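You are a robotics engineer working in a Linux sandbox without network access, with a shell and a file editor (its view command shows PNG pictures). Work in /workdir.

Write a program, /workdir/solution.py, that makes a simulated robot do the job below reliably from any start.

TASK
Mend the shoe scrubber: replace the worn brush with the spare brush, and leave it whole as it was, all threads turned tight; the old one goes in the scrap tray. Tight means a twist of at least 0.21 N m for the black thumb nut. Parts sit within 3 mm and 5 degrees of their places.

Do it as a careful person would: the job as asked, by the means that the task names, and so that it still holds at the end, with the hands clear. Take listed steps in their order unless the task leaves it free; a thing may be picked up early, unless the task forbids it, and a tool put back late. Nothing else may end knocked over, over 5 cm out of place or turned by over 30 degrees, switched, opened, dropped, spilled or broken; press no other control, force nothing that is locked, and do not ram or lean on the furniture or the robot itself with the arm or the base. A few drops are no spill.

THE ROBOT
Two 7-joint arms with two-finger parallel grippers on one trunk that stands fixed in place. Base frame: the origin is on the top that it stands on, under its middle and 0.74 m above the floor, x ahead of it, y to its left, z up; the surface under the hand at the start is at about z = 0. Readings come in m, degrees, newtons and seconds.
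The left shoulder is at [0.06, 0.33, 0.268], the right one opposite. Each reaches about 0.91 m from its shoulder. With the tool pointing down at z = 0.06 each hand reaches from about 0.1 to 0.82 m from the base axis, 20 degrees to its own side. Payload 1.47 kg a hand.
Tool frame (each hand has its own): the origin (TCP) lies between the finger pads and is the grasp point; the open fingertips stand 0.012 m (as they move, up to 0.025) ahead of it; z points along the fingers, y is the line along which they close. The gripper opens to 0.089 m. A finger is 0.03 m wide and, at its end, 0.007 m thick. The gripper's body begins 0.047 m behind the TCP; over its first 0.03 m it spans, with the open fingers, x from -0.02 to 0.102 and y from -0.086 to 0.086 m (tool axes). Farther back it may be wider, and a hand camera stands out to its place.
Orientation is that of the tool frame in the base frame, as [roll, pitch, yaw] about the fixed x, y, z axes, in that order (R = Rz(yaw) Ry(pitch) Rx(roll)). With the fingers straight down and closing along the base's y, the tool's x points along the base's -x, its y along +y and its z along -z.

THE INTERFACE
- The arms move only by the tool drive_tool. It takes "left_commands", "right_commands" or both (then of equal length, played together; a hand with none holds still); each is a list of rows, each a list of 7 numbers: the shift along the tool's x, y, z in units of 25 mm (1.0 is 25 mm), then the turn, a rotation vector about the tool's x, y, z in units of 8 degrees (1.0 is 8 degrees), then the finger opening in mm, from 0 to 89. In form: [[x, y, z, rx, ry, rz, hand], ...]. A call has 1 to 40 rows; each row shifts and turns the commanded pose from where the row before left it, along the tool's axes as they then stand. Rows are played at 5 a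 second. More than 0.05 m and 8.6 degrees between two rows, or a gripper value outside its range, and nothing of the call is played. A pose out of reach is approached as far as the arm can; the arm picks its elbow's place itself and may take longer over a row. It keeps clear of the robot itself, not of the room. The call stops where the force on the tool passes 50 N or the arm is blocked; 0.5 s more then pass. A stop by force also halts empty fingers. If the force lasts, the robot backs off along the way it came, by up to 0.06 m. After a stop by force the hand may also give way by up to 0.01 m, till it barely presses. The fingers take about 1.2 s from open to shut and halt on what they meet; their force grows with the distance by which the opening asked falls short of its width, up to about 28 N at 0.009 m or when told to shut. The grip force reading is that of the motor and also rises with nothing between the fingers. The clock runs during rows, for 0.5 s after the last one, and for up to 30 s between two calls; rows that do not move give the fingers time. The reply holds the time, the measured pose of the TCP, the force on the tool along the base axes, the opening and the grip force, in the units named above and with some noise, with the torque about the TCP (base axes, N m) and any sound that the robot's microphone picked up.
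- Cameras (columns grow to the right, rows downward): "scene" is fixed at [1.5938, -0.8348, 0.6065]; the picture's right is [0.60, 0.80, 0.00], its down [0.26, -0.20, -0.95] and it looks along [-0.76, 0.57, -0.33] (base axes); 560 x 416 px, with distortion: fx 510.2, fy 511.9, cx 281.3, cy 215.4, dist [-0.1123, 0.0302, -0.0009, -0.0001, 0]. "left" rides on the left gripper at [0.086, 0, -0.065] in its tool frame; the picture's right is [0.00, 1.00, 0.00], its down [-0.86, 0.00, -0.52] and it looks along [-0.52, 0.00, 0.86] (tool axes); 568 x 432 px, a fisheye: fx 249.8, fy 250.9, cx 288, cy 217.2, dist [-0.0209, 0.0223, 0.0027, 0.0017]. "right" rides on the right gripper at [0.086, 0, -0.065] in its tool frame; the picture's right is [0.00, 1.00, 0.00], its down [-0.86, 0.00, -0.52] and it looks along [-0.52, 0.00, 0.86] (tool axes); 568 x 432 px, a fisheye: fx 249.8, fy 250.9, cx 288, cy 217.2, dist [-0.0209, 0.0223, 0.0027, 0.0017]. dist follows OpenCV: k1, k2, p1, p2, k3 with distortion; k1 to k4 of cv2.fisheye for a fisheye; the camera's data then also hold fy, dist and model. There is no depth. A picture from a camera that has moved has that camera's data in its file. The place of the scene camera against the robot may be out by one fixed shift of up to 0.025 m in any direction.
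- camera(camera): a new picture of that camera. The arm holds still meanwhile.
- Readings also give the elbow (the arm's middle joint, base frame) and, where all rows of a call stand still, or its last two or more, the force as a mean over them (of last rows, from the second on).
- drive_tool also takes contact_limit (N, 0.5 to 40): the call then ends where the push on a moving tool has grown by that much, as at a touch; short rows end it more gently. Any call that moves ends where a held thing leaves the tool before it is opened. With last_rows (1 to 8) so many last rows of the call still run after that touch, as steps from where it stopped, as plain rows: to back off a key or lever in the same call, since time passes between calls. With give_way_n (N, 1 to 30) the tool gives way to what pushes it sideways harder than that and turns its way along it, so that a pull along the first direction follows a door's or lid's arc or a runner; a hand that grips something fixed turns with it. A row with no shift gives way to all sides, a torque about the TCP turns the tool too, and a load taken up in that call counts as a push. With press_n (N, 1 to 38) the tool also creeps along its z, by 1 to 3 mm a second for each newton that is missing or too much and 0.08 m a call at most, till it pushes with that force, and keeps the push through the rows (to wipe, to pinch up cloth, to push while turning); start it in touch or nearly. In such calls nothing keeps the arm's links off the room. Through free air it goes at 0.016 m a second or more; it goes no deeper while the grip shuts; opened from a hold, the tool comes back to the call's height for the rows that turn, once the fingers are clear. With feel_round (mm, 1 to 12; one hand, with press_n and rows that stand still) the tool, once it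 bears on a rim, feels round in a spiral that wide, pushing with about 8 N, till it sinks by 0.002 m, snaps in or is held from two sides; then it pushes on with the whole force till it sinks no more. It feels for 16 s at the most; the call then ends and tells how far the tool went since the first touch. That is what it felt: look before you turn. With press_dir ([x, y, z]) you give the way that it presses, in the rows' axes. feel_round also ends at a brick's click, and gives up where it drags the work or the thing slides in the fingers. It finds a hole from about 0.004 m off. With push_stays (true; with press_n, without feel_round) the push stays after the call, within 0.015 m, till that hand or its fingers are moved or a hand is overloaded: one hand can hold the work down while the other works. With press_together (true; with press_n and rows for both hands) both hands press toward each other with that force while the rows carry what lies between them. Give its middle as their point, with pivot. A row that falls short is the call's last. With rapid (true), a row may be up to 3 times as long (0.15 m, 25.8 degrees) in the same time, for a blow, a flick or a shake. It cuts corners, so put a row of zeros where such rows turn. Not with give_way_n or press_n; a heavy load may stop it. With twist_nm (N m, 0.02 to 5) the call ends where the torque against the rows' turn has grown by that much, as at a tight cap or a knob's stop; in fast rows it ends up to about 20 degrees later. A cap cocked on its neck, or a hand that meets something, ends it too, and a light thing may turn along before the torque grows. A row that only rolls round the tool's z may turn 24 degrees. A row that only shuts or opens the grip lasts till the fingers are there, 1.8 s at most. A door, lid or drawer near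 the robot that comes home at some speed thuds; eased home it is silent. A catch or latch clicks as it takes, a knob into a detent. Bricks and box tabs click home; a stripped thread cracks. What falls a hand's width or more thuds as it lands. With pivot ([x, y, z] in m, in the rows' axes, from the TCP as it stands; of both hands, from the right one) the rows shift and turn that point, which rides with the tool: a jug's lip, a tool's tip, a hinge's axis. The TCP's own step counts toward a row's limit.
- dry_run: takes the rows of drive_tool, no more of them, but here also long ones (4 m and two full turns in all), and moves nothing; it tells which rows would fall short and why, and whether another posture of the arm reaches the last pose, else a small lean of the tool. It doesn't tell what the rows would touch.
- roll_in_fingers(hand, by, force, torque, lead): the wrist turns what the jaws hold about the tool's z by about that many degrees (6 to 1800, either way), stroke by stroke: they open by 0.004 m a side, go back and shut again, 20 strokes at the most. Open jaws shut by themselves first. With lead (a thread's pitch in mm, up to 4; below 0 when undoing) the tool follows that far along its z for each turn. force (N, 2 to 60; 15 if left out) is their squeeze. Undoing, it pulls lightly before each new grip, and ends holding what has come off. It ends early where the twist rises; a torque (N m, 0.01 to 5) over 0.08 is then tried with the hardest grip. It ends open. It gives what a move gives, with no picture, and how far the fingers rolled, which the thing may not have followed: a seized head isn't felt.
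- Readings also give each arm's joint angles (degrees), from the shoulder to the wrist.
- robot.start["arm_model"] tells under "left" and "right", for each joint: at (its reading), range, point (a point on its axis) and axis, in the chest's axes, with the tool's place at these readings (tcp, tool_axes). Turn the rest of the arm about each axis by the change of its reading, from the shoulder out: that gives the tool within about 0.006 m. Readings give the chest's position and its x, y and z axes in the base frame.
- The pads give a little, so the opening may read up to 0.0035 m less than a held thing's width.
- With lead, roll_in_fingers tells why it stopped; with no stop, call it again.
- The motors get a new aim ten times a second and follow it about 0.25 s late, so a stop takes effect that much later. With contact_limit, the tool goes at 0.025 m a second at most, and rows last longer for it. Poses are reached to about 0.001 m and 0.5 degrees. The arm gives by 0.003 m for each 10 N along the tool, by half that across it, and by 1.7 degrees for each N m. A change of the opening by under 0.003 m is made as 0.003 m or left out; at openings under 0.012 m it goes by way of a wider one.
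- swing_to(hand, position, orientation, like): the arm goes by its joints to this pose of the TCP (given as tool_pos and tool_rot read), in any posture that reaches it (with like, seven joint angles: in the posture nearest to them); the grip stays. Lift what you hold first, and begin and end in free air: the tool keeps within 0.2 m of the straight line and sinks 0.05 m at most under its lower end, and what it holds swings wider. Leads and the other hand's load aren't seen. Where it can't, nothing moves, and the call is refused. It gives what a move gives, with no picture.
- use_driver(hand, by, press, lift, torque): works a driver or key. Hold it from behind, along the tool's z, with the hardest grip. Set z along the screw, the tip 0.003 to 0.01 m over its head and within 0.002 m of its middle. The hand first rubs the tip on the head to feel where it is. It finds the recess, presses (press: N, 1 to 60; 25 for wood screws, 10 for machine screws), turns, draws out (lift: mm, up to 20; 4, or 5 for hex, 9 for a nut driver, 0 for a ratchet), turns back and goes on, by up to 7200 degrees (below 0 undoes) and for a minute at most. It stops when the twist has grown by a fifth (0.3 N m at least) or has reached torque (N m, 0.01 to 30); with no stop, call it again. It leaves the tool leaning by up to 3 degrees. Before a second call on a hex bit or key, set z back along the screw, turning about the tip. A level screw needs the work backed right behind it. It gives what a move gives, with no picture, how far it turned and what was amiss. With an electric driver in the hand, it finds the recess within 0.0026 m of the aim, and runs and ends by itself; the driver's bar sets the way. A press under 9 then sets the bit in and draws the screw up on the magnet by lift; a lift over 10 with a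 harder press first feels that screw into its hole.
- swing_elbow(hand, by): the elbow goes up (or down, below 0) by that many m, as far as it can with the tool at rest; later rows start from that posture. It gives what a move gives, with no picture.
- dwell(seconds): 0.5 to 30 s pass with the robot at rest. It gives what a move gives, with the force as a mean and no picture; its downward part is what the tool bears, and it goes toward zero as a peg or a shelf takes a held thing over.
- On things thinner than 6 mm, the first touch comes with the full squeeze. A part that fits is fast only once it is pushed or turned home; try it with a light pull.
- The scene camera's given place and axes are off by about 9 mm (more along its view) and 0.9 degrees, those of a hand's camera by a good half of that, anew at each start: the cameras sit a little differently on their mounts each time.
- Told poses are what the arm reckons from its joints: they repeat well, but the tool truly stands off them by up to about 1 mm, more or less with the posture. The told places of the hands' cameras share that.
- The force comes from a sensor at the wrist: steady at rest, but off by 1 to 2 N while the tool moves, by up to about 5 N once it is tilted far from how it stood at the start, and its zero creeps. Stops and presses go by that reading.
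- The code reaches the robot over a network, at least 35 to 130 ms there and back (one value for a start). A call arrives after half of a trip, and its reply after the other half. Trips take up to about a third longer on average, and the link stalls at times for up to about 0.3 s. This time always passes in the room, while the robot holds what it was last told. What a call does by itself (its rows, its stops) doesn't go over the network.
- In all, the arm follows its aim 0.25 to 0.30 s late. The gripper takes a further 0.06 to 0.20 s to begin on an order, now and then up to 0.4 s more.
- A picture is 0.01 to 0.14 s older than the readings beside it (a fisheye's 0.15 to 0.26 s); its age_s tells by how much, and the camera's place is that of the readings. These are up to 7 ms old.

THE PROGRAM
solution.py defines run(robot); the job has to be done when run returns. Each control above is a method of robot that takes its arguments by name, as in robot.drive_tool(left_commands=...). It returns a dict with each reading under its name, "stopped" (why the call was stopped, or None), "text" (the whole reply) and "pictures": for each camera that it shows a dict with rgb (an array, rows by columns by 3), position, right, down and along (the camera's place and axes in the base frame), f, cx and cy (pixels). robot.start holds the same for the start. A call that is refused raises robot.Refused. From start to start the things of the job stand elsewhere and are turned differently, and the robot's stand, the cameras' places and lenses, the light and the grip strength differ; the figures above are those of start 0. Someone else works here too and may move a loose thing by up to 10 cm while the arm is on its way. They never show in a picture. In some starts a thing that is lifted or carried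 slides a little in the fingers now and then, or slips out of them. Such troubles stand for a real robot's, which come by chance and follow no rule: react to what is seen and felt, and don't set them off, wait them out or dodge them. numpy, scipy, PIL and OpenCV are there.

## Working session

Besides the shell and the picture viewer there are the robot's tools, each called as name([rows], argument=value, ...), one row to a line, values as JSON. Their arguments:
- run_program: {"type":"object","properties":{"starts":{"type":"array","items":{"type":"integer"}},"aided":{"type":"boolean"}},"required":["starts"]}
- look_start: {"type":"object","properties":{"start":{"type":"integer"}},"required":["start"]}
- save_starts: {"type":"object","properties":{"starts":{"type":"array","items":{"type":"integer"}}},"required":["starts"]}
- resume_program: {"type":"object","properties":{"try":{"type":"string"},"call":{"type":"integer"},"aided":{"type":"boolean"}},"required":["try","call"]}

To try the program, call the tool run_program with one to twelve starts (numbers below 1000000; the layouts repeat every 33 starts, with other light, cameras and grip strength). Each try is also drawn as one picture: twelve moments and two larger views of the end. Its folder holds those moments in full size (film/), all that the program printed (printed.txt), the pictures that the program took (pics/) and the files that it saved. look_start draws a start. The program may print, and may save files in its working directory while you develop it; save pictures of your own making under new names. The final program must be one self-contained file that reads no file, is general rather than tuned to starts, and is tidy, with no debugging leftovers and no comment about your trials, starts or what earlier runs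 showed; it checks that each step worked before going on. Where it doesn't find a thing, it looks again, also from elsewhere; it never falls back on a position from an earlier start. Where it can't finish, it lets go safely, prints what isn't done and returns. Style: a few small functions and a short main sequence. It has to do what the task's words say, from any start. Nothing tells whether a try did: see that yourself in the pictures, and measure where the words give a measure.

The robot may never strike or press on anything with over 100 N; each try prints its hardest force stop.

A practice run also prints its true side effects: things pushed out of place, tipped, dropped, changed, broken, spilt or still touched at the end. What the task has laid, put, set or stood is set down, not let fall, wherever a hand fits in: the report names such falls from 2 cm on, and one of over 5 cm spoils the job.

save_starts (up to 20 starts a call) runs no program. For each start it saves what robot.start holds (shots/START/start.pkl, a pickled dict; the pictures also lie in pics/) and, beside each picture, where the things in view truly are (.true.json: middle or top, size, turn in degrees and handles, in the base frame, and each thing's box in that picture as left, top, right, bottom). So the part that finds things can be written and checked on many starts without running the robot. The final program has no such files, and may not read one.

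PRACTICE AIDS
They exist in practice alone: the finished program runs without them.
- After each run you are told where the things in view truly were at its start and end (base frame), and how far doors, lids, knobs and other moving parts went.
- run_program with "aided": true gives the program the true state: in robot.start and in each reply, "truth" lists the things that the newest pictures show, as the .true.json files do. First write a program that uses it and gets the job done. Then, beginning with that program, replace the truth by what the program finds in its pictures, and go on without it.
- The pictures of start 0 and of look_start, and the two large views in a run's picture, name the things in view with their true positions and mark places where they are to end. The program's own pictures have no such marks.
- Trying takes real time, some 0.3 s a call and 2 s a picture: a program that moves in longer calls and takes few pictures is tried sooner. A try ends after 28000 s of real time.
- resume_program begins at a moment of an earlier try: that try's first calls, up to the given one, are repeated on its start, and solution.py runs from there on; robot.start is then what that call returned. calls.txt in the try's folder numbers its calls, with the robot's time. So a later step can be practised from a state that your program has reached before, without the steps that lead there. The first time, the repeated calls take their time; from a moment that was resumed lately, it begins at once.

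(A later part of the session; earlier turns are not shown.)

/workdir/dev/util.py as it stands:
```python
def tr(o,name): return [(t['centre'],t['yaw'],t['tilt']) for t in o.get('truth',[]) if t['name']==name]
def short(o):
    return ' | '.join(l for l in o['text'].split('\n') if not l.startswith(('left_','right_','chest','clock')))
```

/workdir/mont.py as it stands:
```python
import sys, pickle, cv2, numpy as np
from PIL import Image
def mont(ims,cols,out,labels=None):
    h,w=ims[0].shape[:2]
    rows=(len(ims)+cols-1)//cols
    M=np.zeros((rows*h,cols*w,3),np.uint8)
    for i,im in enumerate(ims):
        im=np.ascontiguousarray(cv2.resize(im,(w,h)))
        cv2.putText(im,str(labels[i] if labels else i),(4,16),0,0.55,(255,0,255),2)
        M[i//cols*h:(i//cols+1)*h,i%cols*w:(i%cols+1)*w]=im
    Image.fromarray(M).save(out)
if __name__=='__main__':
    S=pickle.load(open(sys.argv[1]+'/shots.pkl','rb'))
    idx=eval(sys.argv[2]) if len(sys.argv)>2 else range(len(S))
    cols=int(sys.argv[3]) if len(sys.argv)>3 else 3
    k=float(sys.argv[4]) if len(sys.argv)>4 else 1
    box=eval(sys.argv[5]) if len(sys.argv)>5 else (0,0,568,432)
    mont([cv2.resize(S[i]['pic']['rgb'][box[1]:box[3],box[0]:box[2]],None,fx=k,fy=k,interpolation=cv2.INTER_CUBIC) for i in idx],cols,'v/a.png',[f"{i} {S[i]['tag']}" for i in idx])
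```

resume_program(try="006_start1", call=87, aided=true)

```text
start 1: the program ran to its end; ended at 458 s after 77 calls; force stops 0; side effects: ss right on the floor; picture: runs/007_start1/film.png
truly, at the start (base frame, m): shoe scrubber base middle [0.313, 0.134, 0.048], turned -93.0 degrees; spare brush middle [0.363, 0.414, 0.028], turned 81.0 degrees; yellow sole brush middle [0.239, 0.138, 0.023], turned -93.0 degrees; yellow sole brush middle [0.387, 0.13, 0.023], turned -93.0 degrees; green side brush middle [0.318, 0.223, 0.052], turned 87.0 degrees; green side brush middle [0.308, 0.045, 0.052], turned -93.0 degrees; black thumb nut middle [0.319, 0.242, 0.093], turned -93.0 degrees; black thumb nut middle [0.307, 0.026, 0.093], turned -93.0 degrees; worn brush middle [0.313, 0.134, 0.023], turned -93.0 degrees; scrap top [0.398, -0.16, 0.004], turned -121.0 degrees; shoe scrubber leaflet middle [0.59, 0.214, 0.133], turned -98.0 degrees; scrap tray middle [0.398, -0.16, 0.018], turned -121.0 degrees; brush rest middle [0.381, 0.495, 0.008], turned -84.0 degrees
truly, at the end (base frame, m): shoe scrubber base middle [0.313, 0.134, 0.048], turned -93.0 degrees; spare brush middle [0.363, 0.414, 0.028], turned 81.0 degrees; yellow sole brush middle [0.239, 0.138, 0.023], turned -93.0 degrees; yellow sole brush middle [0.387, 0.13, 0.023], turned -93.0 degrees; green side brush middle [0.35, -0.417, 0.031], turned 87.0 degrees; green side brush middle [0.345, -0.518, -0.707], turned -99.0 degrees; black thumb nut middle [0.21, 0.385, 0.013], turned 31.0 degrees; black thumb nut middle [0.25, -0.071, 0.011], turned 49.0 degrees; worn brush middle [0.406, -0.146, 0.02], turned -121.0 degrees; scrap top [0.398, -0.16, 0.004], turned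 -121.0 degrees; shoe scrubber leaflet middle [0.59, 0.214, 0.133], turned -98.0 degrees; scrap tray middle [0.398, -0.16, 0.018], turned -121.0 degrees; brush rest middle [0.381, 0.495, 0.008], turned -84.0 degrees
0), ([0.345, -0.526, -0.7], 152.0, 91)]
92.2039794921875 390.3
 t 399.1 [0.3174, 0.2197, 0.075] [-179.8, -0.1, -3.3] F [0.1, -0.4, 0.0] T [0.06, 0.01, 0.01] w 0.0796 0.0 q [57.8, 36.1, 8.7, 92.7, -6.6, 51.4, 72.3] stop None
grip t 400.5 [0.3173, 0.2197, 0.0748] [-179.8, -0.1, -3.3] F [0.2, -0.2, 0.0] T [0.1, 0.08, -0.01] w 0.0609 27.9 q [57.8, 36.1, 8.7, 92.8, -6.6, 51.3, 72.3] stop None
[([0.318, 0.222, 0.052], 87.0, 0), ([0.345, -0.518, -0.707], -99.0, 90)]
lift t 402.2 [0.3174, 0.2197, 0.094] [-179.7, -0.1, -2.8] F [0.1, -0.3, -2.6] T [0.06, 0.02, 0.0] w 0.0609 28.2 q [57.6, 34.5, 9.0, 92.1, -6.3, 53.6, 71.6] stop None
lift t 404.4 [0.3174, 0.2204, 0.1711] [179.7, 0.1, -2.8] F [0.2, -0.1, -2.7] T [0.05, 0.03, 0.01] w 0.0609 27.8 q [57.5, 30.0, 9.7, 85.9, -5.4, 64.9, 70.9] stop None
 t 405.5 [0.3176, 0.2205, 0.1707] [179.6, 0.1, -2.8] F [-0.1, -0.4, -2.7] T [0.08, 0.0, 0.01] w 0.0609 28.5 q [57.5, 30.1, 9.6, 85.8, -5.4, 64.9, 70.9] stop None
[([0.318, 0.223, 0.148], 87.0, 1), ([0.345, -0.518, -0.707], -99.0, 90)]
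down t 413.5 [0.3492, -0.4198, 0.0541] [-179.8, 0.0, -3.2] F [0.2, -0.3, -2.5] T [0.06, 0.04, 0.01] w 0.0609 27.7 q [20.9, -14.0, -42.2, 162.0, -18.7, 29.8, -0.8] stop stopped in row 7 (right hand): the force on the tool changed by as much as was asked; the commanded pose now lies on the row's line, as far along as the tool got
[([0.35, -0.417, 0.031], 87.0, 0), ([0.345, -0.518, -0.707], -99.0, 90)]
150.94716548919678 416.4
 t 435.2 [0.3121, 0.1189, 0.034] [-179.9, 0.0, 86.9] F [0.1, -0.6, 0.1] T [0.08, 0.02, 0.01] w 0.0558 0.0 q [42.1, 26.9, 19.0, 117.8, -13.9, 37.5, -16.5] stop None
 t 436.6 [0.3121, 0.1189, 0.034] [180.0, 0.0, 86.9] F [0.1, -0.8, 0.2] T [0.15, 0.03, 0.01] w 0.0357 28.0 q [42.1, 26.8, 19.0, 117.8, -14.0, 37.4, -16.5] stop None
 t 438.4 [0.3122, 0.1195, 0.0601] [180.0, 0.0, 86.9] F [0.1, -0.4, -1.1] T [0.04, 0.02, 0.01] w 0.0357 28.4 q [41.2, 23.7, 20.3, 117.4, -12.2, 40.8, -17.7] stop None
 t 439.9 [0.3116, 0.1187, 0.1703] [-179.9, 0.0, 86.9] F [0.1, -0.3, -0.8] T [0.03, 0.02, 0.01] w 0.0357 28.1 q [38.7, 12.8, 23.5, 112.1, -6.0, 56.3, -21.9] stop None
[([0.313, 0.134, 0.159], -93.0, 0)]
 t 446.2 [0.3984, -0.1595, 0.031] [179.9, 0.0, 58.9] F [0.2, -0.3, 0.1] T [0.09, 0.02, 0.03] w 0.0357 27.9 q [19.5, 6.5, 7.0, 148.0, -2.0, 25.5, -30.7] stop stopped in row 10 (right hand): the force on the tool changed by as much as was asked; the commanded pose now lies on the row's line, as far along as the tool got
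231.20663046836853 457.7
```

```bash
cd /workdir; head -20 runs/007_start1/printed.txt | cut -c1-200; python3 mont.py runs/007_start1 "[0,2,3,5,6,7,12,13,22]"
```

```text
 t 353.6 [0.2499, -0.0703, 0.18] [-179.7, 0.1, -44.6] F [0.0, -0.3, 0.0] T [0.05, 0.0, 0.0] w 0.0316 27.8 q [51.5, -1.8, 13.1, 127.1, 0.2, 54.7, 19.9] stop None
 12.32338571548462
 t 356.9 [0.2496, -0.0704, 0.0282] [-179.8, 0.0, -45.1] F [0.1, -0.3, 0.7] T [0.08, 0.02, 0.0] w 0.0316 27.8 q [47.6, 16.8, 16.5, 134.3, -9.7, 30.0, 26.8] stop stopped in row 7 (left hand): the force 
[([0.21, 0.385, 0.013], 31.0, 47), ([0.25, -0.071, 0.011], 49.0, 0)]
 t 362.8 [0.1985, 0.6796, 0.3] [179.7, 0.0, 70.0] F [-1.0, -0.8, 0.2] T [0.11, -0.12, 0.0] w 0.0544 0.1 q [-68.9, -20.0, 0.3, 125.1, 0.4, 74.9, 1.3] stop None
29.34900450706482
 t 368.0 [0.3083, 0.0481, 0.1995] [179.9, 0.2, -3.0] F [0.3, -0.4, -0.2] T [0.05, 0.05, 0.02] w 0.0887 0.1 q [51.3, -1.4, 5.3, 123.3, 0.3, 58.2, 59.5] stop None
 t 372.1 [0.3092, 0.0484, 0.0745] [180.0, -0.2, -3.1] F [0.2, -0.3, 0.1] T [0.04, 0.03, 0.01] w 0.0799 0.2 q [50.8, 10.9, 5.9, 131.7, -2.0, 37.3, 61.3] stop None
grip t 373.4 [0.3092, 0.0482, 0.0743] [-179.9, -0.2, -3.1] F [0.2, -0.1, 0.1] T [0.01, -0.04, 0.01] w 0.0609 28.5 q [50.8, 10.9, 5.9, 131.8, -2.0, 37.2, 61.2] stop None
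[([0.318, 0.223, 0.052], 87.0, 0), ([0.308, 0.046, 0.052], -93.0, 0)]
lift t 375.1 [0.3085, 0.0484, 0.0945] [179.8, 0.2, -2.5] F [0.6, -0.7, -2.9] T [0.02, -0.02, 0.01] w 0.0609 27.5 q [50.5, 8.6, 6.2, 130.6, -1.3, 41.2, 60.2] stop None
lift t 377.4 [0.309, 0.0478, 0.1704] [179.8, 0.2, -3.1] F [0.1, -0.7, -3.0] T [0.08, 0.02, 0.0] w 0.0609 27.6 q [49.9, 0.8, 6.7, 125.9, 0.0, 53.5, 59.7] stop None
 t 378.4 [0.3089, 0.0478, 0.17] [179.8, 0.2, -3.1] F [0.2, -0.7, -2.9] T [0.08, 0.03, 0.0] w 0.0609 27.3 q [49.9, 0.9, 6.7, 126.0, 0.0, 53.5, 59.7] stop None
[([0.318, 0.223, 0.052], 87.0, 0), ([0.308, 0.045, 0.148], -93.0, 1)]
down t 387.4 [0.3498, -0.5509, 0.0443] [-180.0, -0.3, -2.8] F [0.2, -0.5, -2.5] T [0.05, 0.03, 0.01] w 0.0609 27.8 q [64.4, -8.0, -104.2, 150.5, -16.1, 28.2, -22.8] stop None
[([0.318, 0.223, 0.052], 87.0, 0), ([0.345, -0.526, -0.7], 152.0, 91)]
92.2039794921875 390.3
 t 399.1 [0.3174, 0.2197, 0.075] [-179.8, -0.1, -3.3] F [0.1, -0.4, 0.0] T [0.06, 0.01, 0.01] w 0.0796 0.0 q [57.8, 36.1, 8.7, 92.7, -6.6, 51.4, 72.3] stop None
grip t 400.5 [0.3173, 0.2197, 0.0748] [-179.8, -0.1, -3.3] F [0.2, -0.2, 0.0] T [0.1, 0.08, -0.01] w 0.0609 27.9 q [57.8, 36.1, 8.7, 92.8, -6.6, 51.3, 72.3] stop None
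[([0.318, 0.222, 0.052], 87.0, 0), ([0.345, -0.518, -0.707], -99.0, 90)]
```

View /workdir/v/a.png

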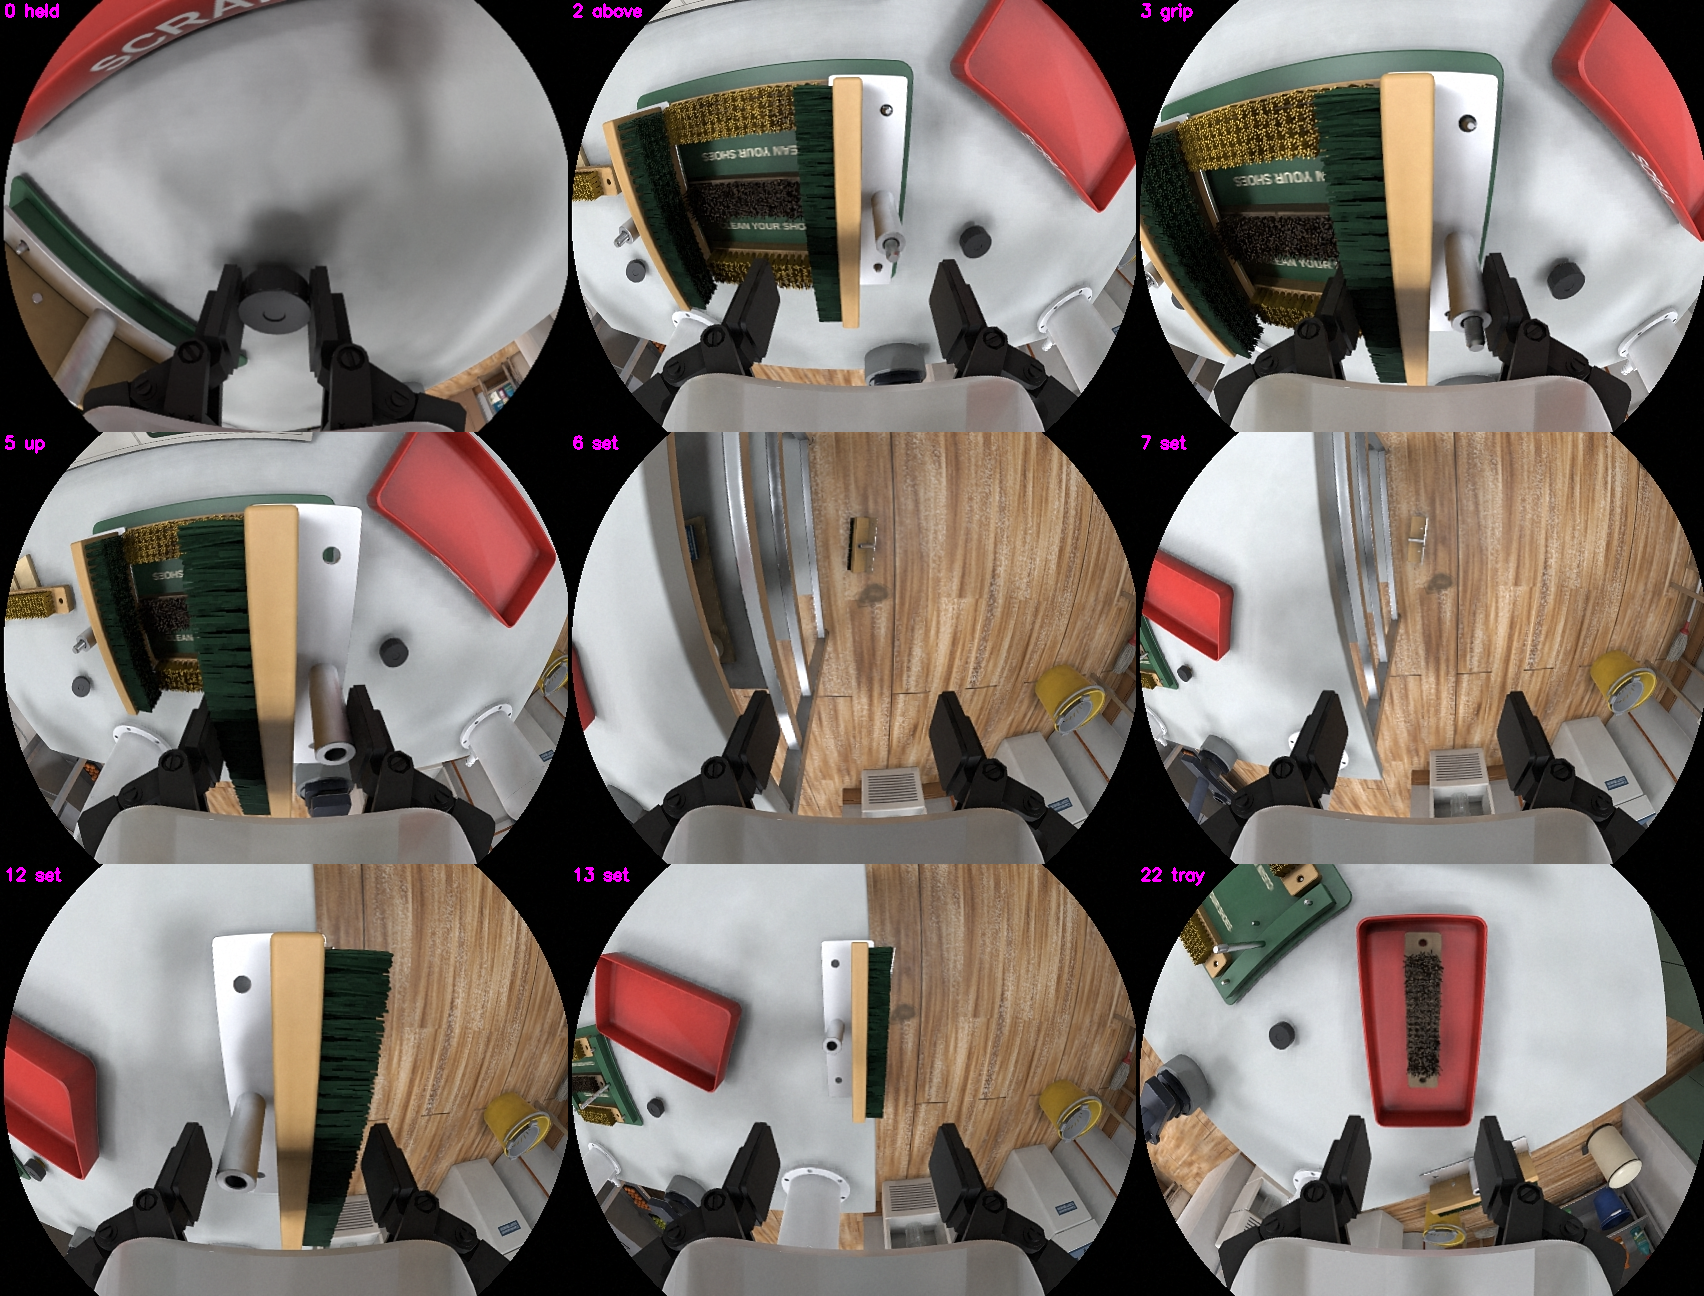

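```bash
cd /workdir; python3 mont.py runs/007_start1 "[14,16,17,19,20,21,23,24,26]"
```

```text
(no output)
```

View /workdir/v/a.png

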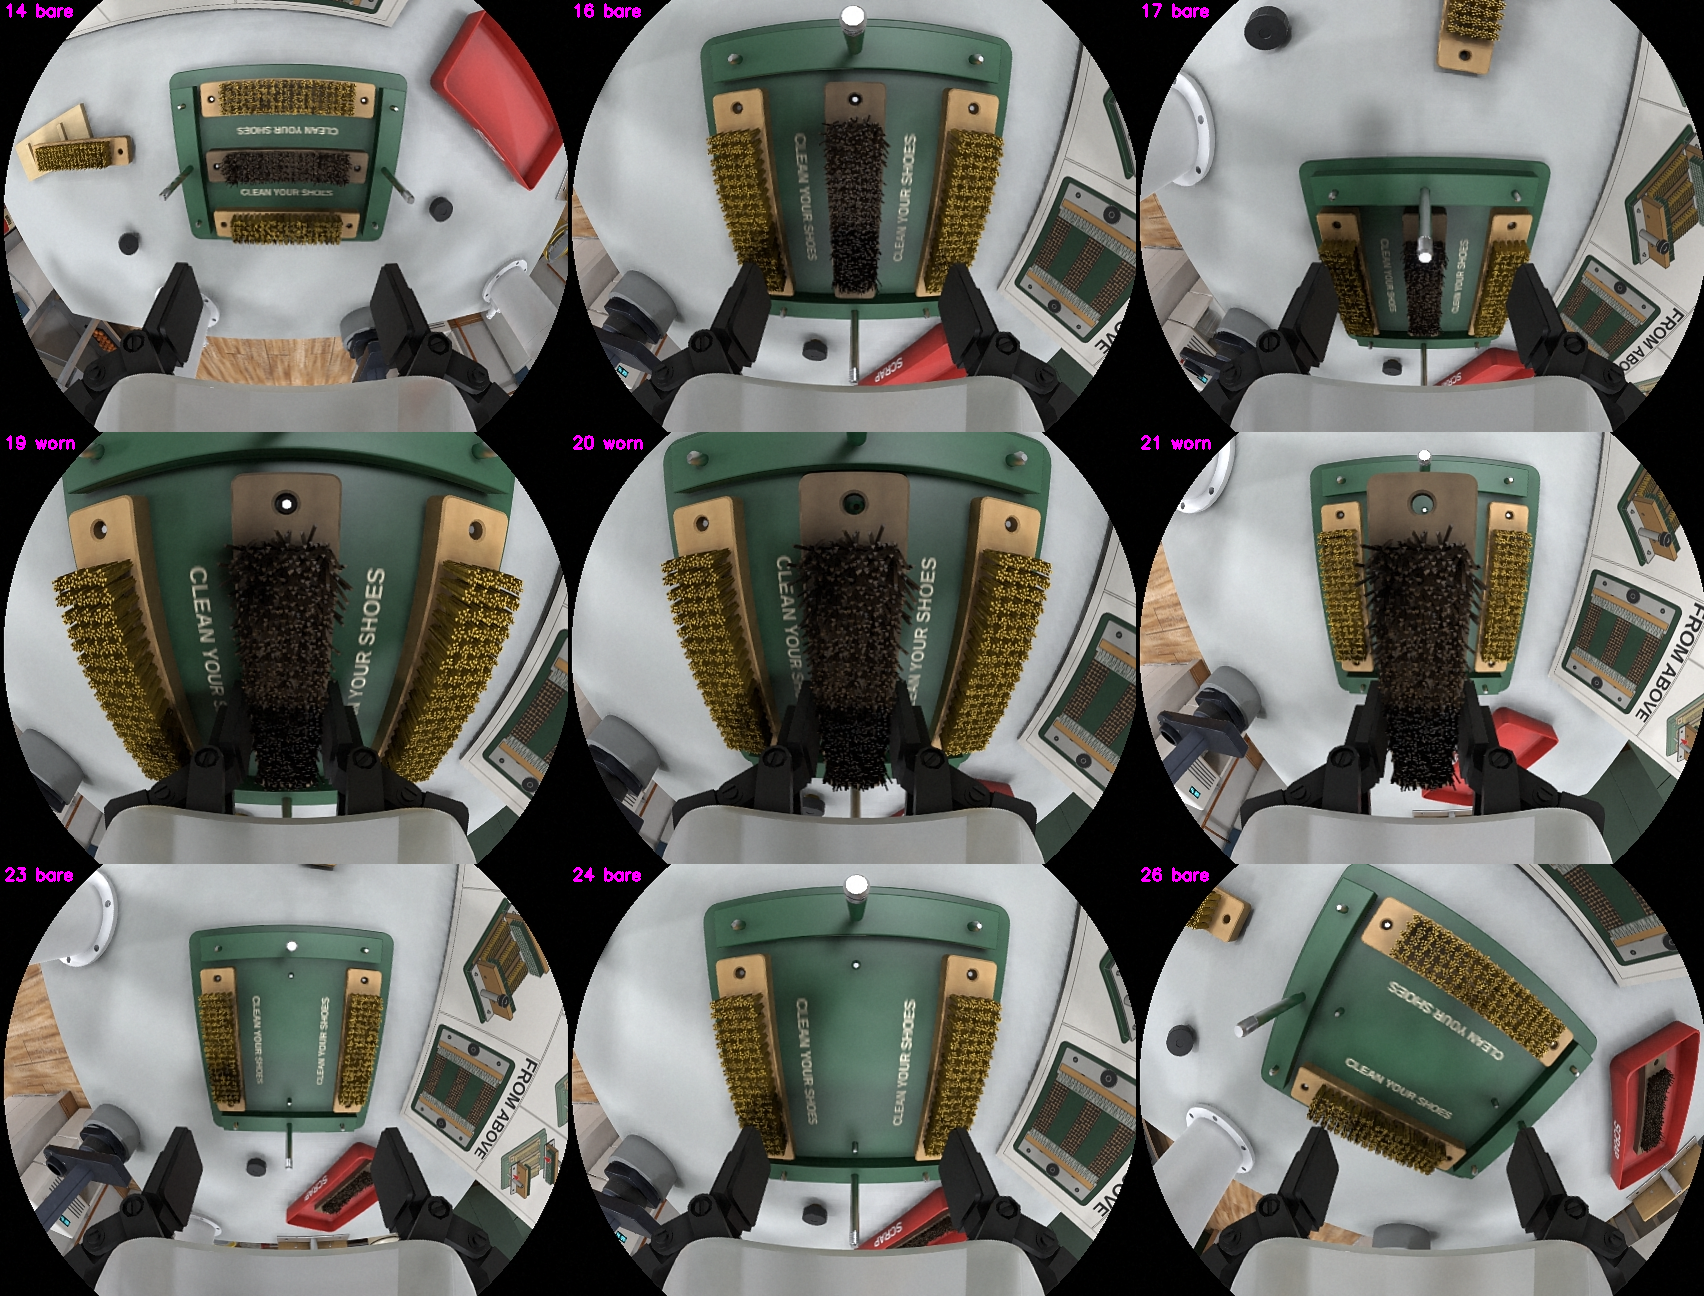

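```bash
cd /workdir/dev; cat > lib1.py <<'E'
import numpy as np, cv2, pickle, time
from scipy.spatial.transform import Rotation as Rot
SH={'left':np.array([0.06,0.33]),'right':np.array([0.06,-0.33])}
def rpy(r): return Rot.from_euler('xyz', r, degrees=True).as_matrix()
def rz(a): return Rot.from_euler('z', a, degrees=True).as_matrix()
def down(psi, pitch=0.0):
    return rz(psi) @ np.diag([-1.,1,-1]) @ Rot.from_euler('y', pitch, degrees=True).as_matrix()
def wrap(a): return (a + 180) % 360 - 180
def heading(R): return np.degrees(np.arctan2(-R[0,1],R[1,1]))
def azim(h,p): return np.degrees(np.arctan2(*(np.array(p[:2])-SH[h])[::-1]))
class Bot:
    def __init__(s, robot):
        s.r = robot; s.last = robot.start; s.grip = {h: robot.start[h+'_gripper_width']*1000 for h in SH}
        s.shots = []
        for c,pic in robot.start.get('pictures',{}).items(): s.shots.append(dict(tag='start',cam=c,pic=pic,state={k:v for k,v in s.last.items() if k!='pictures'}))
    def pose(s, h): return np.array(s.last[h+'_tool_pos']), rpy(s.last[h+'_tool_rot'])
    def call(s, name, **k):
        out = getattr(s.r, name)(**k)
        if 'left_tool_pos' in out or 'right_tool_pos' in out: s.last = {**s.last, **out}
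        return out
    def brief(s,h,tag=''):
        l=s.last
        print(tag,'t',l['clock'],l[h+'_tool_pos'],l[h+'_tool_rot'],'F',l[h+'_wrist_force'],'T',l[h+'_torque'],'w',l[h+'_gripper_width'],l[h+'_gripper_force'],'q',[round(x) for x in l[h+'_joint angles']],'stop',l['stopped'])
    def rows(s, h, p, R, step, turn):
        p0, R0 = s.pose(h); p=np.array(p,float); spin=0
        if R is None: R = R0
        else:
            j7=s.last[h+'_joint angles'][6]*(1 if h=='left' else -1)
            rel0=j7+wrap(heading(R0)-azim(h,p0)-180-j7)
            spin=wrap(heading(R)-azim(h,p)-180)-rel0+wrap(azim(h,p)-azim(h,p0))
        rv = Rot.from_matrix((rz(spin)@R0).T @ R).as_rotvec()
        n = int(max(1, np.ceil(np.linalg.norm(p - p0) / step), np.ceil((np.degrees(np.linalg.norm(rv))+abs(spin)) / turn)))
        rmin=min(0.26,np.linalg.norm(p0[:2]-SH[h]),np.linalg.norm(p[:2]-SH[h]))
        rows = []; pc, Rc = p0, R0
        for i in range(1, n + 1):
            pn = p0 + (p - p0) * i / n
            d=pn[:2]-SH[h]; pn[:2]=SH[h]+d*max(1,rmin/np.linalg.norm(d))
            Rn = rz(spin*i/n) @ R0 @ Rot.from_rotvec(rv * i / n).as_matrix()
            rows.append([*(Rc.T @ (pn - pc) / 0.025), *(np.degrees(Rot.from_matrix(Rc.T @ Rn).as_rotvec()) / 8), s.grip[h]])
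            pc, Rc = pn, Rn
        return [[float(x) for x in r] for r in rows]
    def move(s, h, p, R=None, grip=None, step=0.04, turn=8, **k):
        if grip is not None: s.grip[h] = grip
        rows = s.rows(h, p, R, step, turn)
        for i in range(0, len(rows), 40):
            out = s.call('drive_tool', **{h + '_commands': rows[i:i+40]}, **k)
            if out['stopped']: break
        return out
    def fly(s,**goals):
        rows={h:s.rows(h,*g,0.06,20) for h,g in goals.items()}
        n=max(map(len,rows.values()))+1
        return s.call('drive_tool',rapid=True,**{h+'_commands':r+[[0]*6+[s.grip[h]]]*(n-len(r)) for h,r in rows.items()})
    def hand(s,h,w,n=1):
        s.grip[h]=w
        return s.call('drive_tool', **{h+'_commands':[[0,0,0,0,0,0,w]]*n})
    def look(s, h, tag=''):
        out = s.call('camera', camera=h)
        pic = out['pictures'][h]
        s.shots.append(dict(tag=tag, cam=h, pic=pic, state={k:v for k,v in s.last.items() if k not in('pictures',)}))
        return pic
    def save(s): pickle.dump(s.shots, open('shots.pkl','wb'))
def truth(b, name):
    return [t for t in b.last['truth'] if t['name']==name]
E
cat > p6.py <<'E'
def run(robot):
    b=Bot(robot); T=time.time(); print('wall',T)
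    b.fly(left=([0.38,0.45,0.36],down(180)),right=([0.38,-0.2,0.36],down(180))); b.brief('left'); b.brief('right')
    b.look('left','survey'); b.brief('left'); b.look('right','survey'); b.brief('right')
    tt={t['name']:t for s in b.shots for t in s['state']['truth']}
    t=tt['shoe scrubber base']; c=np.array([*t['centre'][:2],0]); yaw=t['yaw']
    home={'left':([0.145,0.65,0.32],down(255)),'right':([0.145,-0.65,0.32],down(105))}
    for h,o in (('right','left'),('left','right')):
        if np.linalg.norm(c[:2]-SH[h])>0.66: continue
        first=True
        for psi in sorted([yaw,yaw+90,yaw+180,yaw+270],key=lambda a:wrap(a-azim(h,c)-180)):
            if abs(wrap(psi-azim(h,c)-180))>155: continue
            if first: b.fly(**{o:home[o]}); first=False
            b.fly(**{h:(c+[0,0,0.19],down(psi))}); b.brief(h); b.look(h,'calib')
        t2=tt['spare brush']; sp=np.array([*t2['centre'][:2],0])
        if 0.25<np.linalg.norm(sp[:2]-SH[h])<0.6:
            psi=min([t2['yaw'],t2['yaw']+180],key=lambda a:abs(wrap(a-azim(h,sp)-180)))
            b.fly(**{h:(sp+[0,0,0.19],down(psi))}); b.look(h,'spare')
            b.fly(**{h:(sp+[0,0,0.10],down(psi))}); b.look(h,'spare')
            b.fly(**{h:(sp+[0,0,0.19],down(psi+(60 if wrap(psi-azim(h,sp)-180)<0 else -60)))}); b.look(h,'spare')
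    print('wall',time.time(),time.time()-T,b.last['clock'])
    b.save()
E
cat lib1.py util.py p6.py > ../solution.py
```

```text
(no output)
```

run_program(starts=[0,2,20,7], aided=true)

```text
start 0: the program ran to its end; ended at 16 s after 16 calls; force stops 0; side effects: none; picture: runs/008_start0/film.png
truly, at the start (base frame, m): shoe scrubber base middle [0.596, -0.169, 0.048], turned 37.0 degrees; spare brush middle [0.242, 0.096, 0.027], turned -143.0 degrees; yellow sole brush middle [0.64, -0.228, 0.023], turned 37.0 degrees; yellow sole brush middle [0.551, -0.109, 0.023], turned 37.0 degrees; green side brush middle [0.524, -0.222, 0.052], turned -143.0 degrees; green side brush middle [0.667, -0.116, 0.052], turned 37.0 degrees; black thumb nut middle [0.509, -0.233, 0.093], turned 37.0 degrees; black thumb nut middle [0.682, -0.104, 0.094], turned 37.0 degrees; worn brush middle [0.596, -0.169, 0.023], turned 37.0 degrees; scrap top [0.85, 0.08, 0.004], turned 0.0 degrees; shoe scrubber leaflet middle [0.607, 0.258, 0.133], turned 0.0 degrees; brush rest middle [0.204, 0.05, 0.008], turned 7.0 degrees
truly, at the end (base frame, m): shoe scrubber base middle [0.596, -0.169, 0.048], turned 37.0 degrees; spare brush middle [0.242, 0.096, 0.027], turned -143.0 degrees; yellow sole brush middle [0.64, -0.228, 0.023], turned 37.0 degrees; yellow sole brush middle [0.551, -0.109, 0.023], turned 37.0 degrees; green side brush middle [0.524, -0.222, 0.052], turned -143.0 degrees; green side brush middle [0.667, -0.116, 0.052], turned 37.0 degrees; black thumb nut middle [0.509, -0.233, 0.093], turned 37.0 degrees; black thumb nut middle [0.682, -0.104, 0.094], turned 37.0 degrees; worn brush middle [0.596, -0.169, 0.023], turned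 37.0 degrees; scrap top [0.85, 0.08, 0.004], turned 0.0 degrees; brush rest middle [0.204, 0.05, 0.008], turned 7.0 degrees; shoe scrubber leaflet middle [0.607, 0.258, 0.133], turned 0.0 degrees
wall 1798318669.5562367
 t 2.6 [0.38, 0.4505, 0.3598] [179.8, -0.1, 0.3] F [0.1, -0.1, 0.0] T [0.02, 0.02, 0.0] w 0.0888 0.1 q [-10, -26, -8, 120, -3, 86, -17] stop None
 t 2.6 [0.3792, -0.2, 0.3599] [179.8, -0.2, 0.0] F [0.2, 0.1, -0.1] T [-0.01, 0.03, 0.0] w 0.0888 0.2 q [70, -33, -34, 119, -18, 89, 41] stop None
 t 2.6 [0.38, 0.4505, 0.3598] [179.8, -0.1, 0.3] F [0.1, -0.1, 0.0] T [0.02, 0.02, 0.0] w 0.0888 0.1 q [-10, -26, -8, 120, -3, 86, -17] stop None
 t 2.6 [0.3792, -0.2, 0.3599] [179.8, -0.2, 0.0] F [0.2, 0.1, -0.1] T [-0.01, 0.03, 0.0] w 0.0888 0.2 q [70, -33, -34, 119, -18, 89, 41] stop None
 t 6.9 [0.5958, -0.1676, 0.1898] [-180.0, 0.2, -52.7] F [0.0, 0.1, -0.3] T [-0.01, -0.01, 0.0] w 0.0888 0.2 q [58, 27, -49, 98, 22, 65, 55] stop None
 t 8.8 [0.5964, -0.1691, 0.1908] [180.0, 0.0, 36.9] F [0.2, 0.1, -0.1] T [-0.03, 0.03, 0.0] w 0.0888 0.1 q [45, 22, -34, 98, 14, 63, -29] stop None
 t 10.7 [0.5953, -0.1685, 0.1891] [179.9, 0.1, 127.1] F [0.2, -0.1, 0.1] T [0.01, 0.03, 0.0] w 0.0888 0.2 q [35, 20, -21, 99, 8, 62, -115] stop None
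wall 1798318718.945236 49.388999700546265 16.4

start 2: the program ran to its end; ended at 29 s after 23 calls; force stops 0; side effects: none; picture: runs/008_start2/film.png
truly, at the start (base frame, m): shoe scrubber base middle [0.324, 0.174, 0.048], turned -138.0 degrees; spare brush middle [0.4, 0.565, 0.025], turned -159.0 degrees; yellow sole brush middle [0.275, 0.229, 0.023], turned -138.0 degrees; yellow sole brush middle [0.373, 0.119, 0.023], turned -138.0 degrees; green side brush middle [0.391, 0.233, 0.052], turned 42.0 degrees; green side brush middle [0.257, 0.115, 0.052], turned -138.0 degrees; black thumb nut middle [0.405, 0.246, 0.093], turned -138.0 degrees; black thumb nut middle [0.243, 0.102, 0.094], turned -138.0 degrees; worn brush middle [0.324, 0.174, 0.023], turned -138.0 degrees; scrap top [0.422, -0.138, 0.004], turned -99.0 degrees; shoe scrubber leaflet middle [0.615, 0.146, 0.133], turned -89.0 degrees; scrap tray middle [0.422, -0.138, 0.018], turned -99.0 degrees; brush rest middle [0.378, 0.472, 0.008], turned -101.0 degrees
truly, at the end (base frame, m): shoe scrubber base middle [0.324, 0.174, 0.048], turned -138.0 degrees; spare brush middle [0.4, 0.565, 0.025], turned -159.0 degrees; yellow sole brush middle [0.275, 0.229, 0.023], turned -138.0 degrees; yellow sole brush middle [0.373, 0.119, 0.023], turned -138.0 degrees; green side brush middle [0.391, 0.233, 0.052], turned 42.0 degrees; green side brush middle [0.257, 0.115, 0.052], turned -138.0 degrees; black thumb nut middle [0.405, 0.246, 0.093], turned -138.0 degrees; black thumb nut middle [0.243, 0.102, 0.094], turned -138.0 degrees; worn brush middle [0.324, 0.174, 0.023], turned -138.0 degrees; scrap top [0.422, -0.138, 0.004], turned -99.0 degrees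; brush rest middle [0.378, 0.472, 0.008], turned -101.0 degrees
wall 1798318666.1335301
 t 2.9 [0.3802, 0.4494, 0.3602] [-179.7, 0.0, -0.1] F [-0.1, 0.2, -0.1] T [-0.04, -0.02, 0.01] w 0.0888 0.0 q [-39, -27, 14, 120, 6, 86, -27] stop None
 t 2.9 [0.3802, -0.1999, 0.3604] [-179.8, 0.0, 0.0] F [-0.1, 0.1, 0.1] T [-0.02, -0.02, 0.0] w 0.0888 0.1 q [15, -26, 5, 120, 2, 86, 20] stop None
 t 2.9 [0.3802, 0.4494, 0.3602] [-179.7, 0.0, -0.1] F [-0.1, 0.2, -0.1] T [-0.04, -0.02, 0.01] w 0.0888 0.0 q [-39, -27, 14, 120, 6, 86, -27] stop None
 t 2.9 [0.3802, -0.1999, 0.3604] [-179.8, 0.0, 0.0] F [-0.1, 0.1, 0.1] T [-0.02, -0.02, 0.0] w 0.0888 0.1 q [15, -26, 5, 120, 2, 86, 20] stop None
 t 7.7 [0.3244, 0.1736, 0.1889] [179.8, -0.1, -48.1] F [-0.1, -0.1, 0.1] T [0.02, -0.01, -0.01] w 0.0888 0.1 q [34, 24, 34, 96, -15, 64, 120] stop None
 t 9.7 [0.3245, 0.1742, 0.1901] [-179.9, -0.3, 42.0] F [0.1, -0.2, -0.1] T [0.02, 0.01, -0.01] w 0.0888 0.0 q [23, 28, 47, 96, -22, 66, 35] stop None
 t 11.7 [0.3237, 0.174, 0.1906] [180.0, -0.1, 132.0] F [0.0, 0.3, -0.1] T [-0.04, 0.01, 0.0] w 0.0888 0.0 q [13, 36, 63, 95, -34, 71, -48] stop None
 t 19.4 [0.3254, 0.174, 0.1915] [-179.6, 0.1, -138.0] F [-0.2, 0.3, 0.1] T [-0.04, -0.04, 0.0] w 0.0888 0.1 q [15, -32, 14, 151, 9, 59, -115] stop None
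 t 21.4 [0.3248, 0.1743, 0.1903] [-180.0, 0.3, -47.6] F [0.0, 0.3, 0.3] T [-0.05, -0.01, 0.0] w 0.0888 0.1 q [-4, -35, 31, 150, 20, 62, -34] stop None
 t 23.4 [0.3235, 0.174, 0.1899] [179.8, 0.0, 41.8] F [-0.2, 0.4, 0.1] T [-0.06, -0.04, 0.0] w 0.0888 0.0 q [-22, -45, 47, 150, 34, 69, 43] stop None
wall 1798318748.928559 82.79502940177917 29.1

start 20: the program ran to its end; ended at 30 s after 23 calls; force stops 0; side effects: none; picture: runs/008_start20/film.png
truly, at the start (base frame, m): shoe scrubber base middle [0.185, 0.033, 0.048], turned -89.0 degrees; spare brush middle [0.394, 0.404, 0.023], turned -126.0 degrees; yellow sole brush middle [0.111, 0.031, 0.023], turned -89.0 degrees; yellow sole brush middle [0.259, 0.034, 0.023], turned -89.0 degrees; green side brush middle [0.183, 0.122, 0.052], turned 91.0 degrees; green side brush middle [0.187, -0.056, 0.052], turned -89.0 degrees; black thumb nut middle [0.183, 0.141, 0.093], turned -89.0 degrees; black thumb nut middle [0.187, -0.075, 0.094], turned -89.0 degrees; worn brush middle [0.185, 0.033, 0.023], turned -89.0 degrees; scrap top [0.387, -0.308, 0.004], turned -72.0 degrees; shoe scrubber leaflet middle [0.619, -0.013, 0.133], turned -88.0 degrees; scrap tray middle [0.387, -0.308, 0.018], turned -72.0 degrees; brush rest middle [0.429, 0.345, 0.008], turned -106.0 degrees
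truly, at the end (base frame, m): shoe scrubber base middle [0.185, 0.033, 0.048], turned -89.0 degrees; spare brush middle [0.394, 0.404, 0.023], turned -126.0 degrees; yellow sole brush middle [0.111, 0.031, 0.023], turned -89.0 degrees; yellow sole brush middle [0.259, 0.034, 0.023], turned -89.0 degrees; green side brush middle [0.183, 0.122, 0.052], turned 91.0 degrees; green side brush middle [0.187, -0.056, 0.052], turned -89.0 degrees; black thumb nut middle [0.183, 0.141, 0.093], turned -89.0 degrees; black thumb nut middle [0.187, -0.075, 0.094], turned -89.0 degrees; worn brush middle [0.185, 0.033, 0.023], turned -89.0 degrees; scrap top [0.387, -0.308, 0.004], turned -72.0 degrees; brush rest middle [0.429, 0.345, 0.008], turned -106.0 degrees
wall 1798318662.4563339
 t 2.9 [0.38, 0.4501, 0.3599] [179.9, 0.2, 0.2] F [0.0, 0.0, 0.0] T [0.0, -0.01, -0.01] w 0.0888 0.0 q [-2, -27, -14, 120, -6, 86, -14] stop None
 t 2.9 [0.3799, -0.2, 0.36] [-179.9, 0.1, -0.2] F [0.1, 0.2, 0.0] T [-0.02, 0.01, 0.01] w 0.0888 0.1 q [26, -25, -3, 120, -1, 86, 23] stop None
 t 2.9 [0.38, 0.4501, 0.3599] [179.9, 0.2, 0.2] F [0.0, 0.0, 0.0] T [0.0, -0.01, -0.01] w 0.0888 0.0 q [-2, -27, -14, 120, -6, 86, -14] stop None
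 t 2.9 [0.3799, -0.2, 0.36] [-179.9, 0.1, -0.2] F [0.1, 0.2, 0.0] T [-0.02, 0.01, 0.01] w 0.0888 0.1 q [26, -25, -3, 120, -1, 86, 23] stop None
 t 8.2 [0.1846, 0.0326, 0.1898] [179.9, -0.1, 1.1] F [0.1, 0.2, 0.6] T [-0.01, 0.01, 0.0] w 0.0888 0.1 q [39, -16, 30, 138, 10, 56, 62] stop None
 t 10.3 [0.1855, 0.0327, 0.1905] [180.0, -0.3, 90.9] F [0.1, -0.1, 0.1] T [0.03, 0.03, 0.0] w 0.0888 0.0 q [51, -15, 19, 138, 6, 56, -25] stop None
 t 12.3 [0.1849, 0.0328, 0.1895] [-179.9, 0.0, -178.9] F [0.3, 0.2, 0.3] T [-0.01, 0.06, 0.0] w 0.0888 0.0 q [60, -14, 10, 138, 3, 56, -112] stop None
 t 20.4 [0.1861, 0.0337, 0.188] [179.9, 0.3, -178.8] F [-0.2, 0.2, 0.1] T [-0.03, -0.05, -0.02] w 0.0888 0.0 q [72, -27, -4, 149, -3, 58, -110] stop None
 t 22.4 [0.1845, 0.0331, 0.19] [179.6, 0.0, -89.0] F [0.1, 0.2, 0.1] T [-0.02, 0.0, -0.01] w 0.0888 0.2 q [55, -27, 12, 149, 7, 58, -28] stop None
 t 24.4 [0.1854, 0.0329, 0.1899] [-179.8, -0.2, 0.8] F [-0.2, 0.2, 0.0] T [-0.04, -0.04, -0.01] w 0.0888 0.0 q [38, -30, 27, 148, 15, 60, 55] stop None
wall 1798318749.6217186 87.16538524627686 30.1

start 7: the program ran to its end; ended at 32 s after 27 calls; force stops 0; side effects: none; picture: runs/008_start7/film.png
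truly, at the start (base frame, m): shoe scrubber base middle [0.32, 0.199, 0.048], turned -80.0 degrees; spare brush middle [0.352, 0.56, 0.028], turned 10.0 degrees; yellow sole brush middle [0.247, 0.187, 0.023], turned -80.0 degrees; yellow sole brush middle [0.393, 0.212, 0.023], turned -80.0 degrees; green side brush middle [0.305, 0.287, 0.052], turned 100.0 degrees; green side brush middle [0.335, 0.111, 0.052], turned -80.0 degrees; black thumb nut middle [0.302, 0.306, 0.093], turned -80.0 degrees; black thumb nut middle [0.338, 0.093, 0.094], turned -80.0 degrees; worn brush middle [0.32, 0.199, 0.023], turned -80.0 degrees; scrap top [0.445, -0.135, 0.004], turned -110.0 degrees; brush rest middle [0.324, 0.483, 0.008], turned -91.0 degrees; shoe scrubber leaflet middle [0.578, 0.235, 0.133], turned -88.0 degrees; scrap tray middle [0.445, -0.135, 0.018], turned -110.0 degrees
truly, at the end (base frame, m): shoe scrubber base middle [0.32, 0.199, 0.048], turned -80.0 degrees; spare brush middle [0.352, 0.56, 0.028], turned 10.0 degrees; yellow sole brush middle [0.247, 0.187, 0.023], turned -80.0 degrees; yellow sole brush middle [0.393, 0.212, 0.023], turned -80.0 degrees; green side brush middle [0.305, 0.287, 0.052], turned 100.0 degrees; green side brush middle [0.335, 0.111, 0.052], turned -80.0 degrees; black thumb nut middle [0.302, 0.306, 0.093], turned -80.0 degrees; black thumb nut middle [0.338, 0.093, 0.094], turned -80.0 degrees; worn brush middle [0.32, 0.199, 0.023], turned -80.0 degrees; scrap top [0.445, -0.135, 0.004], turned -110.0 degrees; brush rest middle [0.324, 0.483, 0.008], turned -91.0 degrees; shoe scrubber leaflet middle [0.578, 0.235, 0.133], turned -88.0 degrees
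wall 1798318666.2485015
 t 2.8 [0.3802, 0.4502, 0.3597] [-179.8, 0.0, -0.1] F [0.2, 0.2, 0.1] T [-0.03, 0.04, 0.0] w 0.0889 0.0 q [-11, -26, -7, 120, -3, 86, -17] stop None
 t 2.8 [0.3797, -0.1996, 0.3595] [179.9, -0.2, -0.2] F [0.0, 0.1, -0.2] T [-0.01, 0.01, 0.0] w 0.0889 0.1 q [16, -26, 4, 120, 2, 86, 20] stop None
 t 2.8 [0.3802, 0.4502, 0.3597] [-179.8, 0.0, -0.1] F [0.2, 0.2, 0.1] T [-0.03, 0.04, 0.0] w 0.0889 0.0 q [-11, -26, -7, 120, -3, 86, -17] stop None
 t 2.8 [0.3797, -0.1996, 0.3595] [179.9, -0.2, -0.2] F [0.0, 0.1, -0.2] T [-0.01, 0.01, 0.0] w 0.0889 0.1 q [16, -26, 4, 120, 2, 86, 20] stop None
 t 7.7 [0.3181, 0.1994, 0.1907] [179.6, 0.3, -80.0] F [0.0, -0.1, 0.0] T [0.02, 0.0, 0.0] w 0.0889 0.0 q [40, 28, 30, 90, -14, 66, 153] stop None
 t 9.7 [0.3204, 0.1985, 0.1903] [179.8, -0.3, 10.4] F [0.0, -0.4, -0.1] T [0.06, -0.01, 0.0] w 0.0889 0.0 q [29, 32, 45, 89, -24, 69, 68] stop None
 t 11.6 [0.3206, 0.1998, 0.1898] [-179.7, -0.1, 99.9] F [0.2, 0.0, 0.0] T [0.01, 0.02, 0.0] w 0.0889 0.1 q [19, 40, 61, 88, -36, 73, -15] stop None
 t 13.5 [0.3189, 0.198, 0.19] [-179.9, 0.1, -170.1] F [0.2, -0.1, 0.0] T [0.02, 0.03, 0.0] w 0.0889 0.2 q [14, 50, 74, 88, -48, 80, -98] stop None
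 t 21.0 [0.3204, 0.1979, 0.1914] [-179.8, 0.1, -169.9] F [0.2, 0.1, 0.4] T [-0.02, 0.03, 0.0] w 0.0889 0.1 q [50, -37, -22, 153, -14, 62, -130] stop None
 t 22.9 [0.3199, 0.1993, 0.19] [179.9, 0.1, -80.1] F [0.0, 0.1, 0.3] T [-0.02, 0.0, 0.01] w 0.0889 0.0 q [31, -34, -4, 154, -2, 60, -51] stop None
 t 24.8 [0.3201, 0.1993, 0.1898] [179.8, 0.1, 9.9] F [0.0, 0.1, 0.1] T [-0.01, 0.0, 0.0] w 0.0889 0.1 q [12, -35, 14, 154, 9, 61, 28] stop None
 t 26.7 [0.3201, 0.1992, 0.1901] [179.9, -0.2, 100.3] F [0.0, 0.4, 0.4] T [-0.06, 0.0, 0.0] w 0.0889 0.0 q [-8, -40, 32, 153, 22, 64, 108] stop None
wall 1798318758.9276652 92.67916417121887 32.0
```

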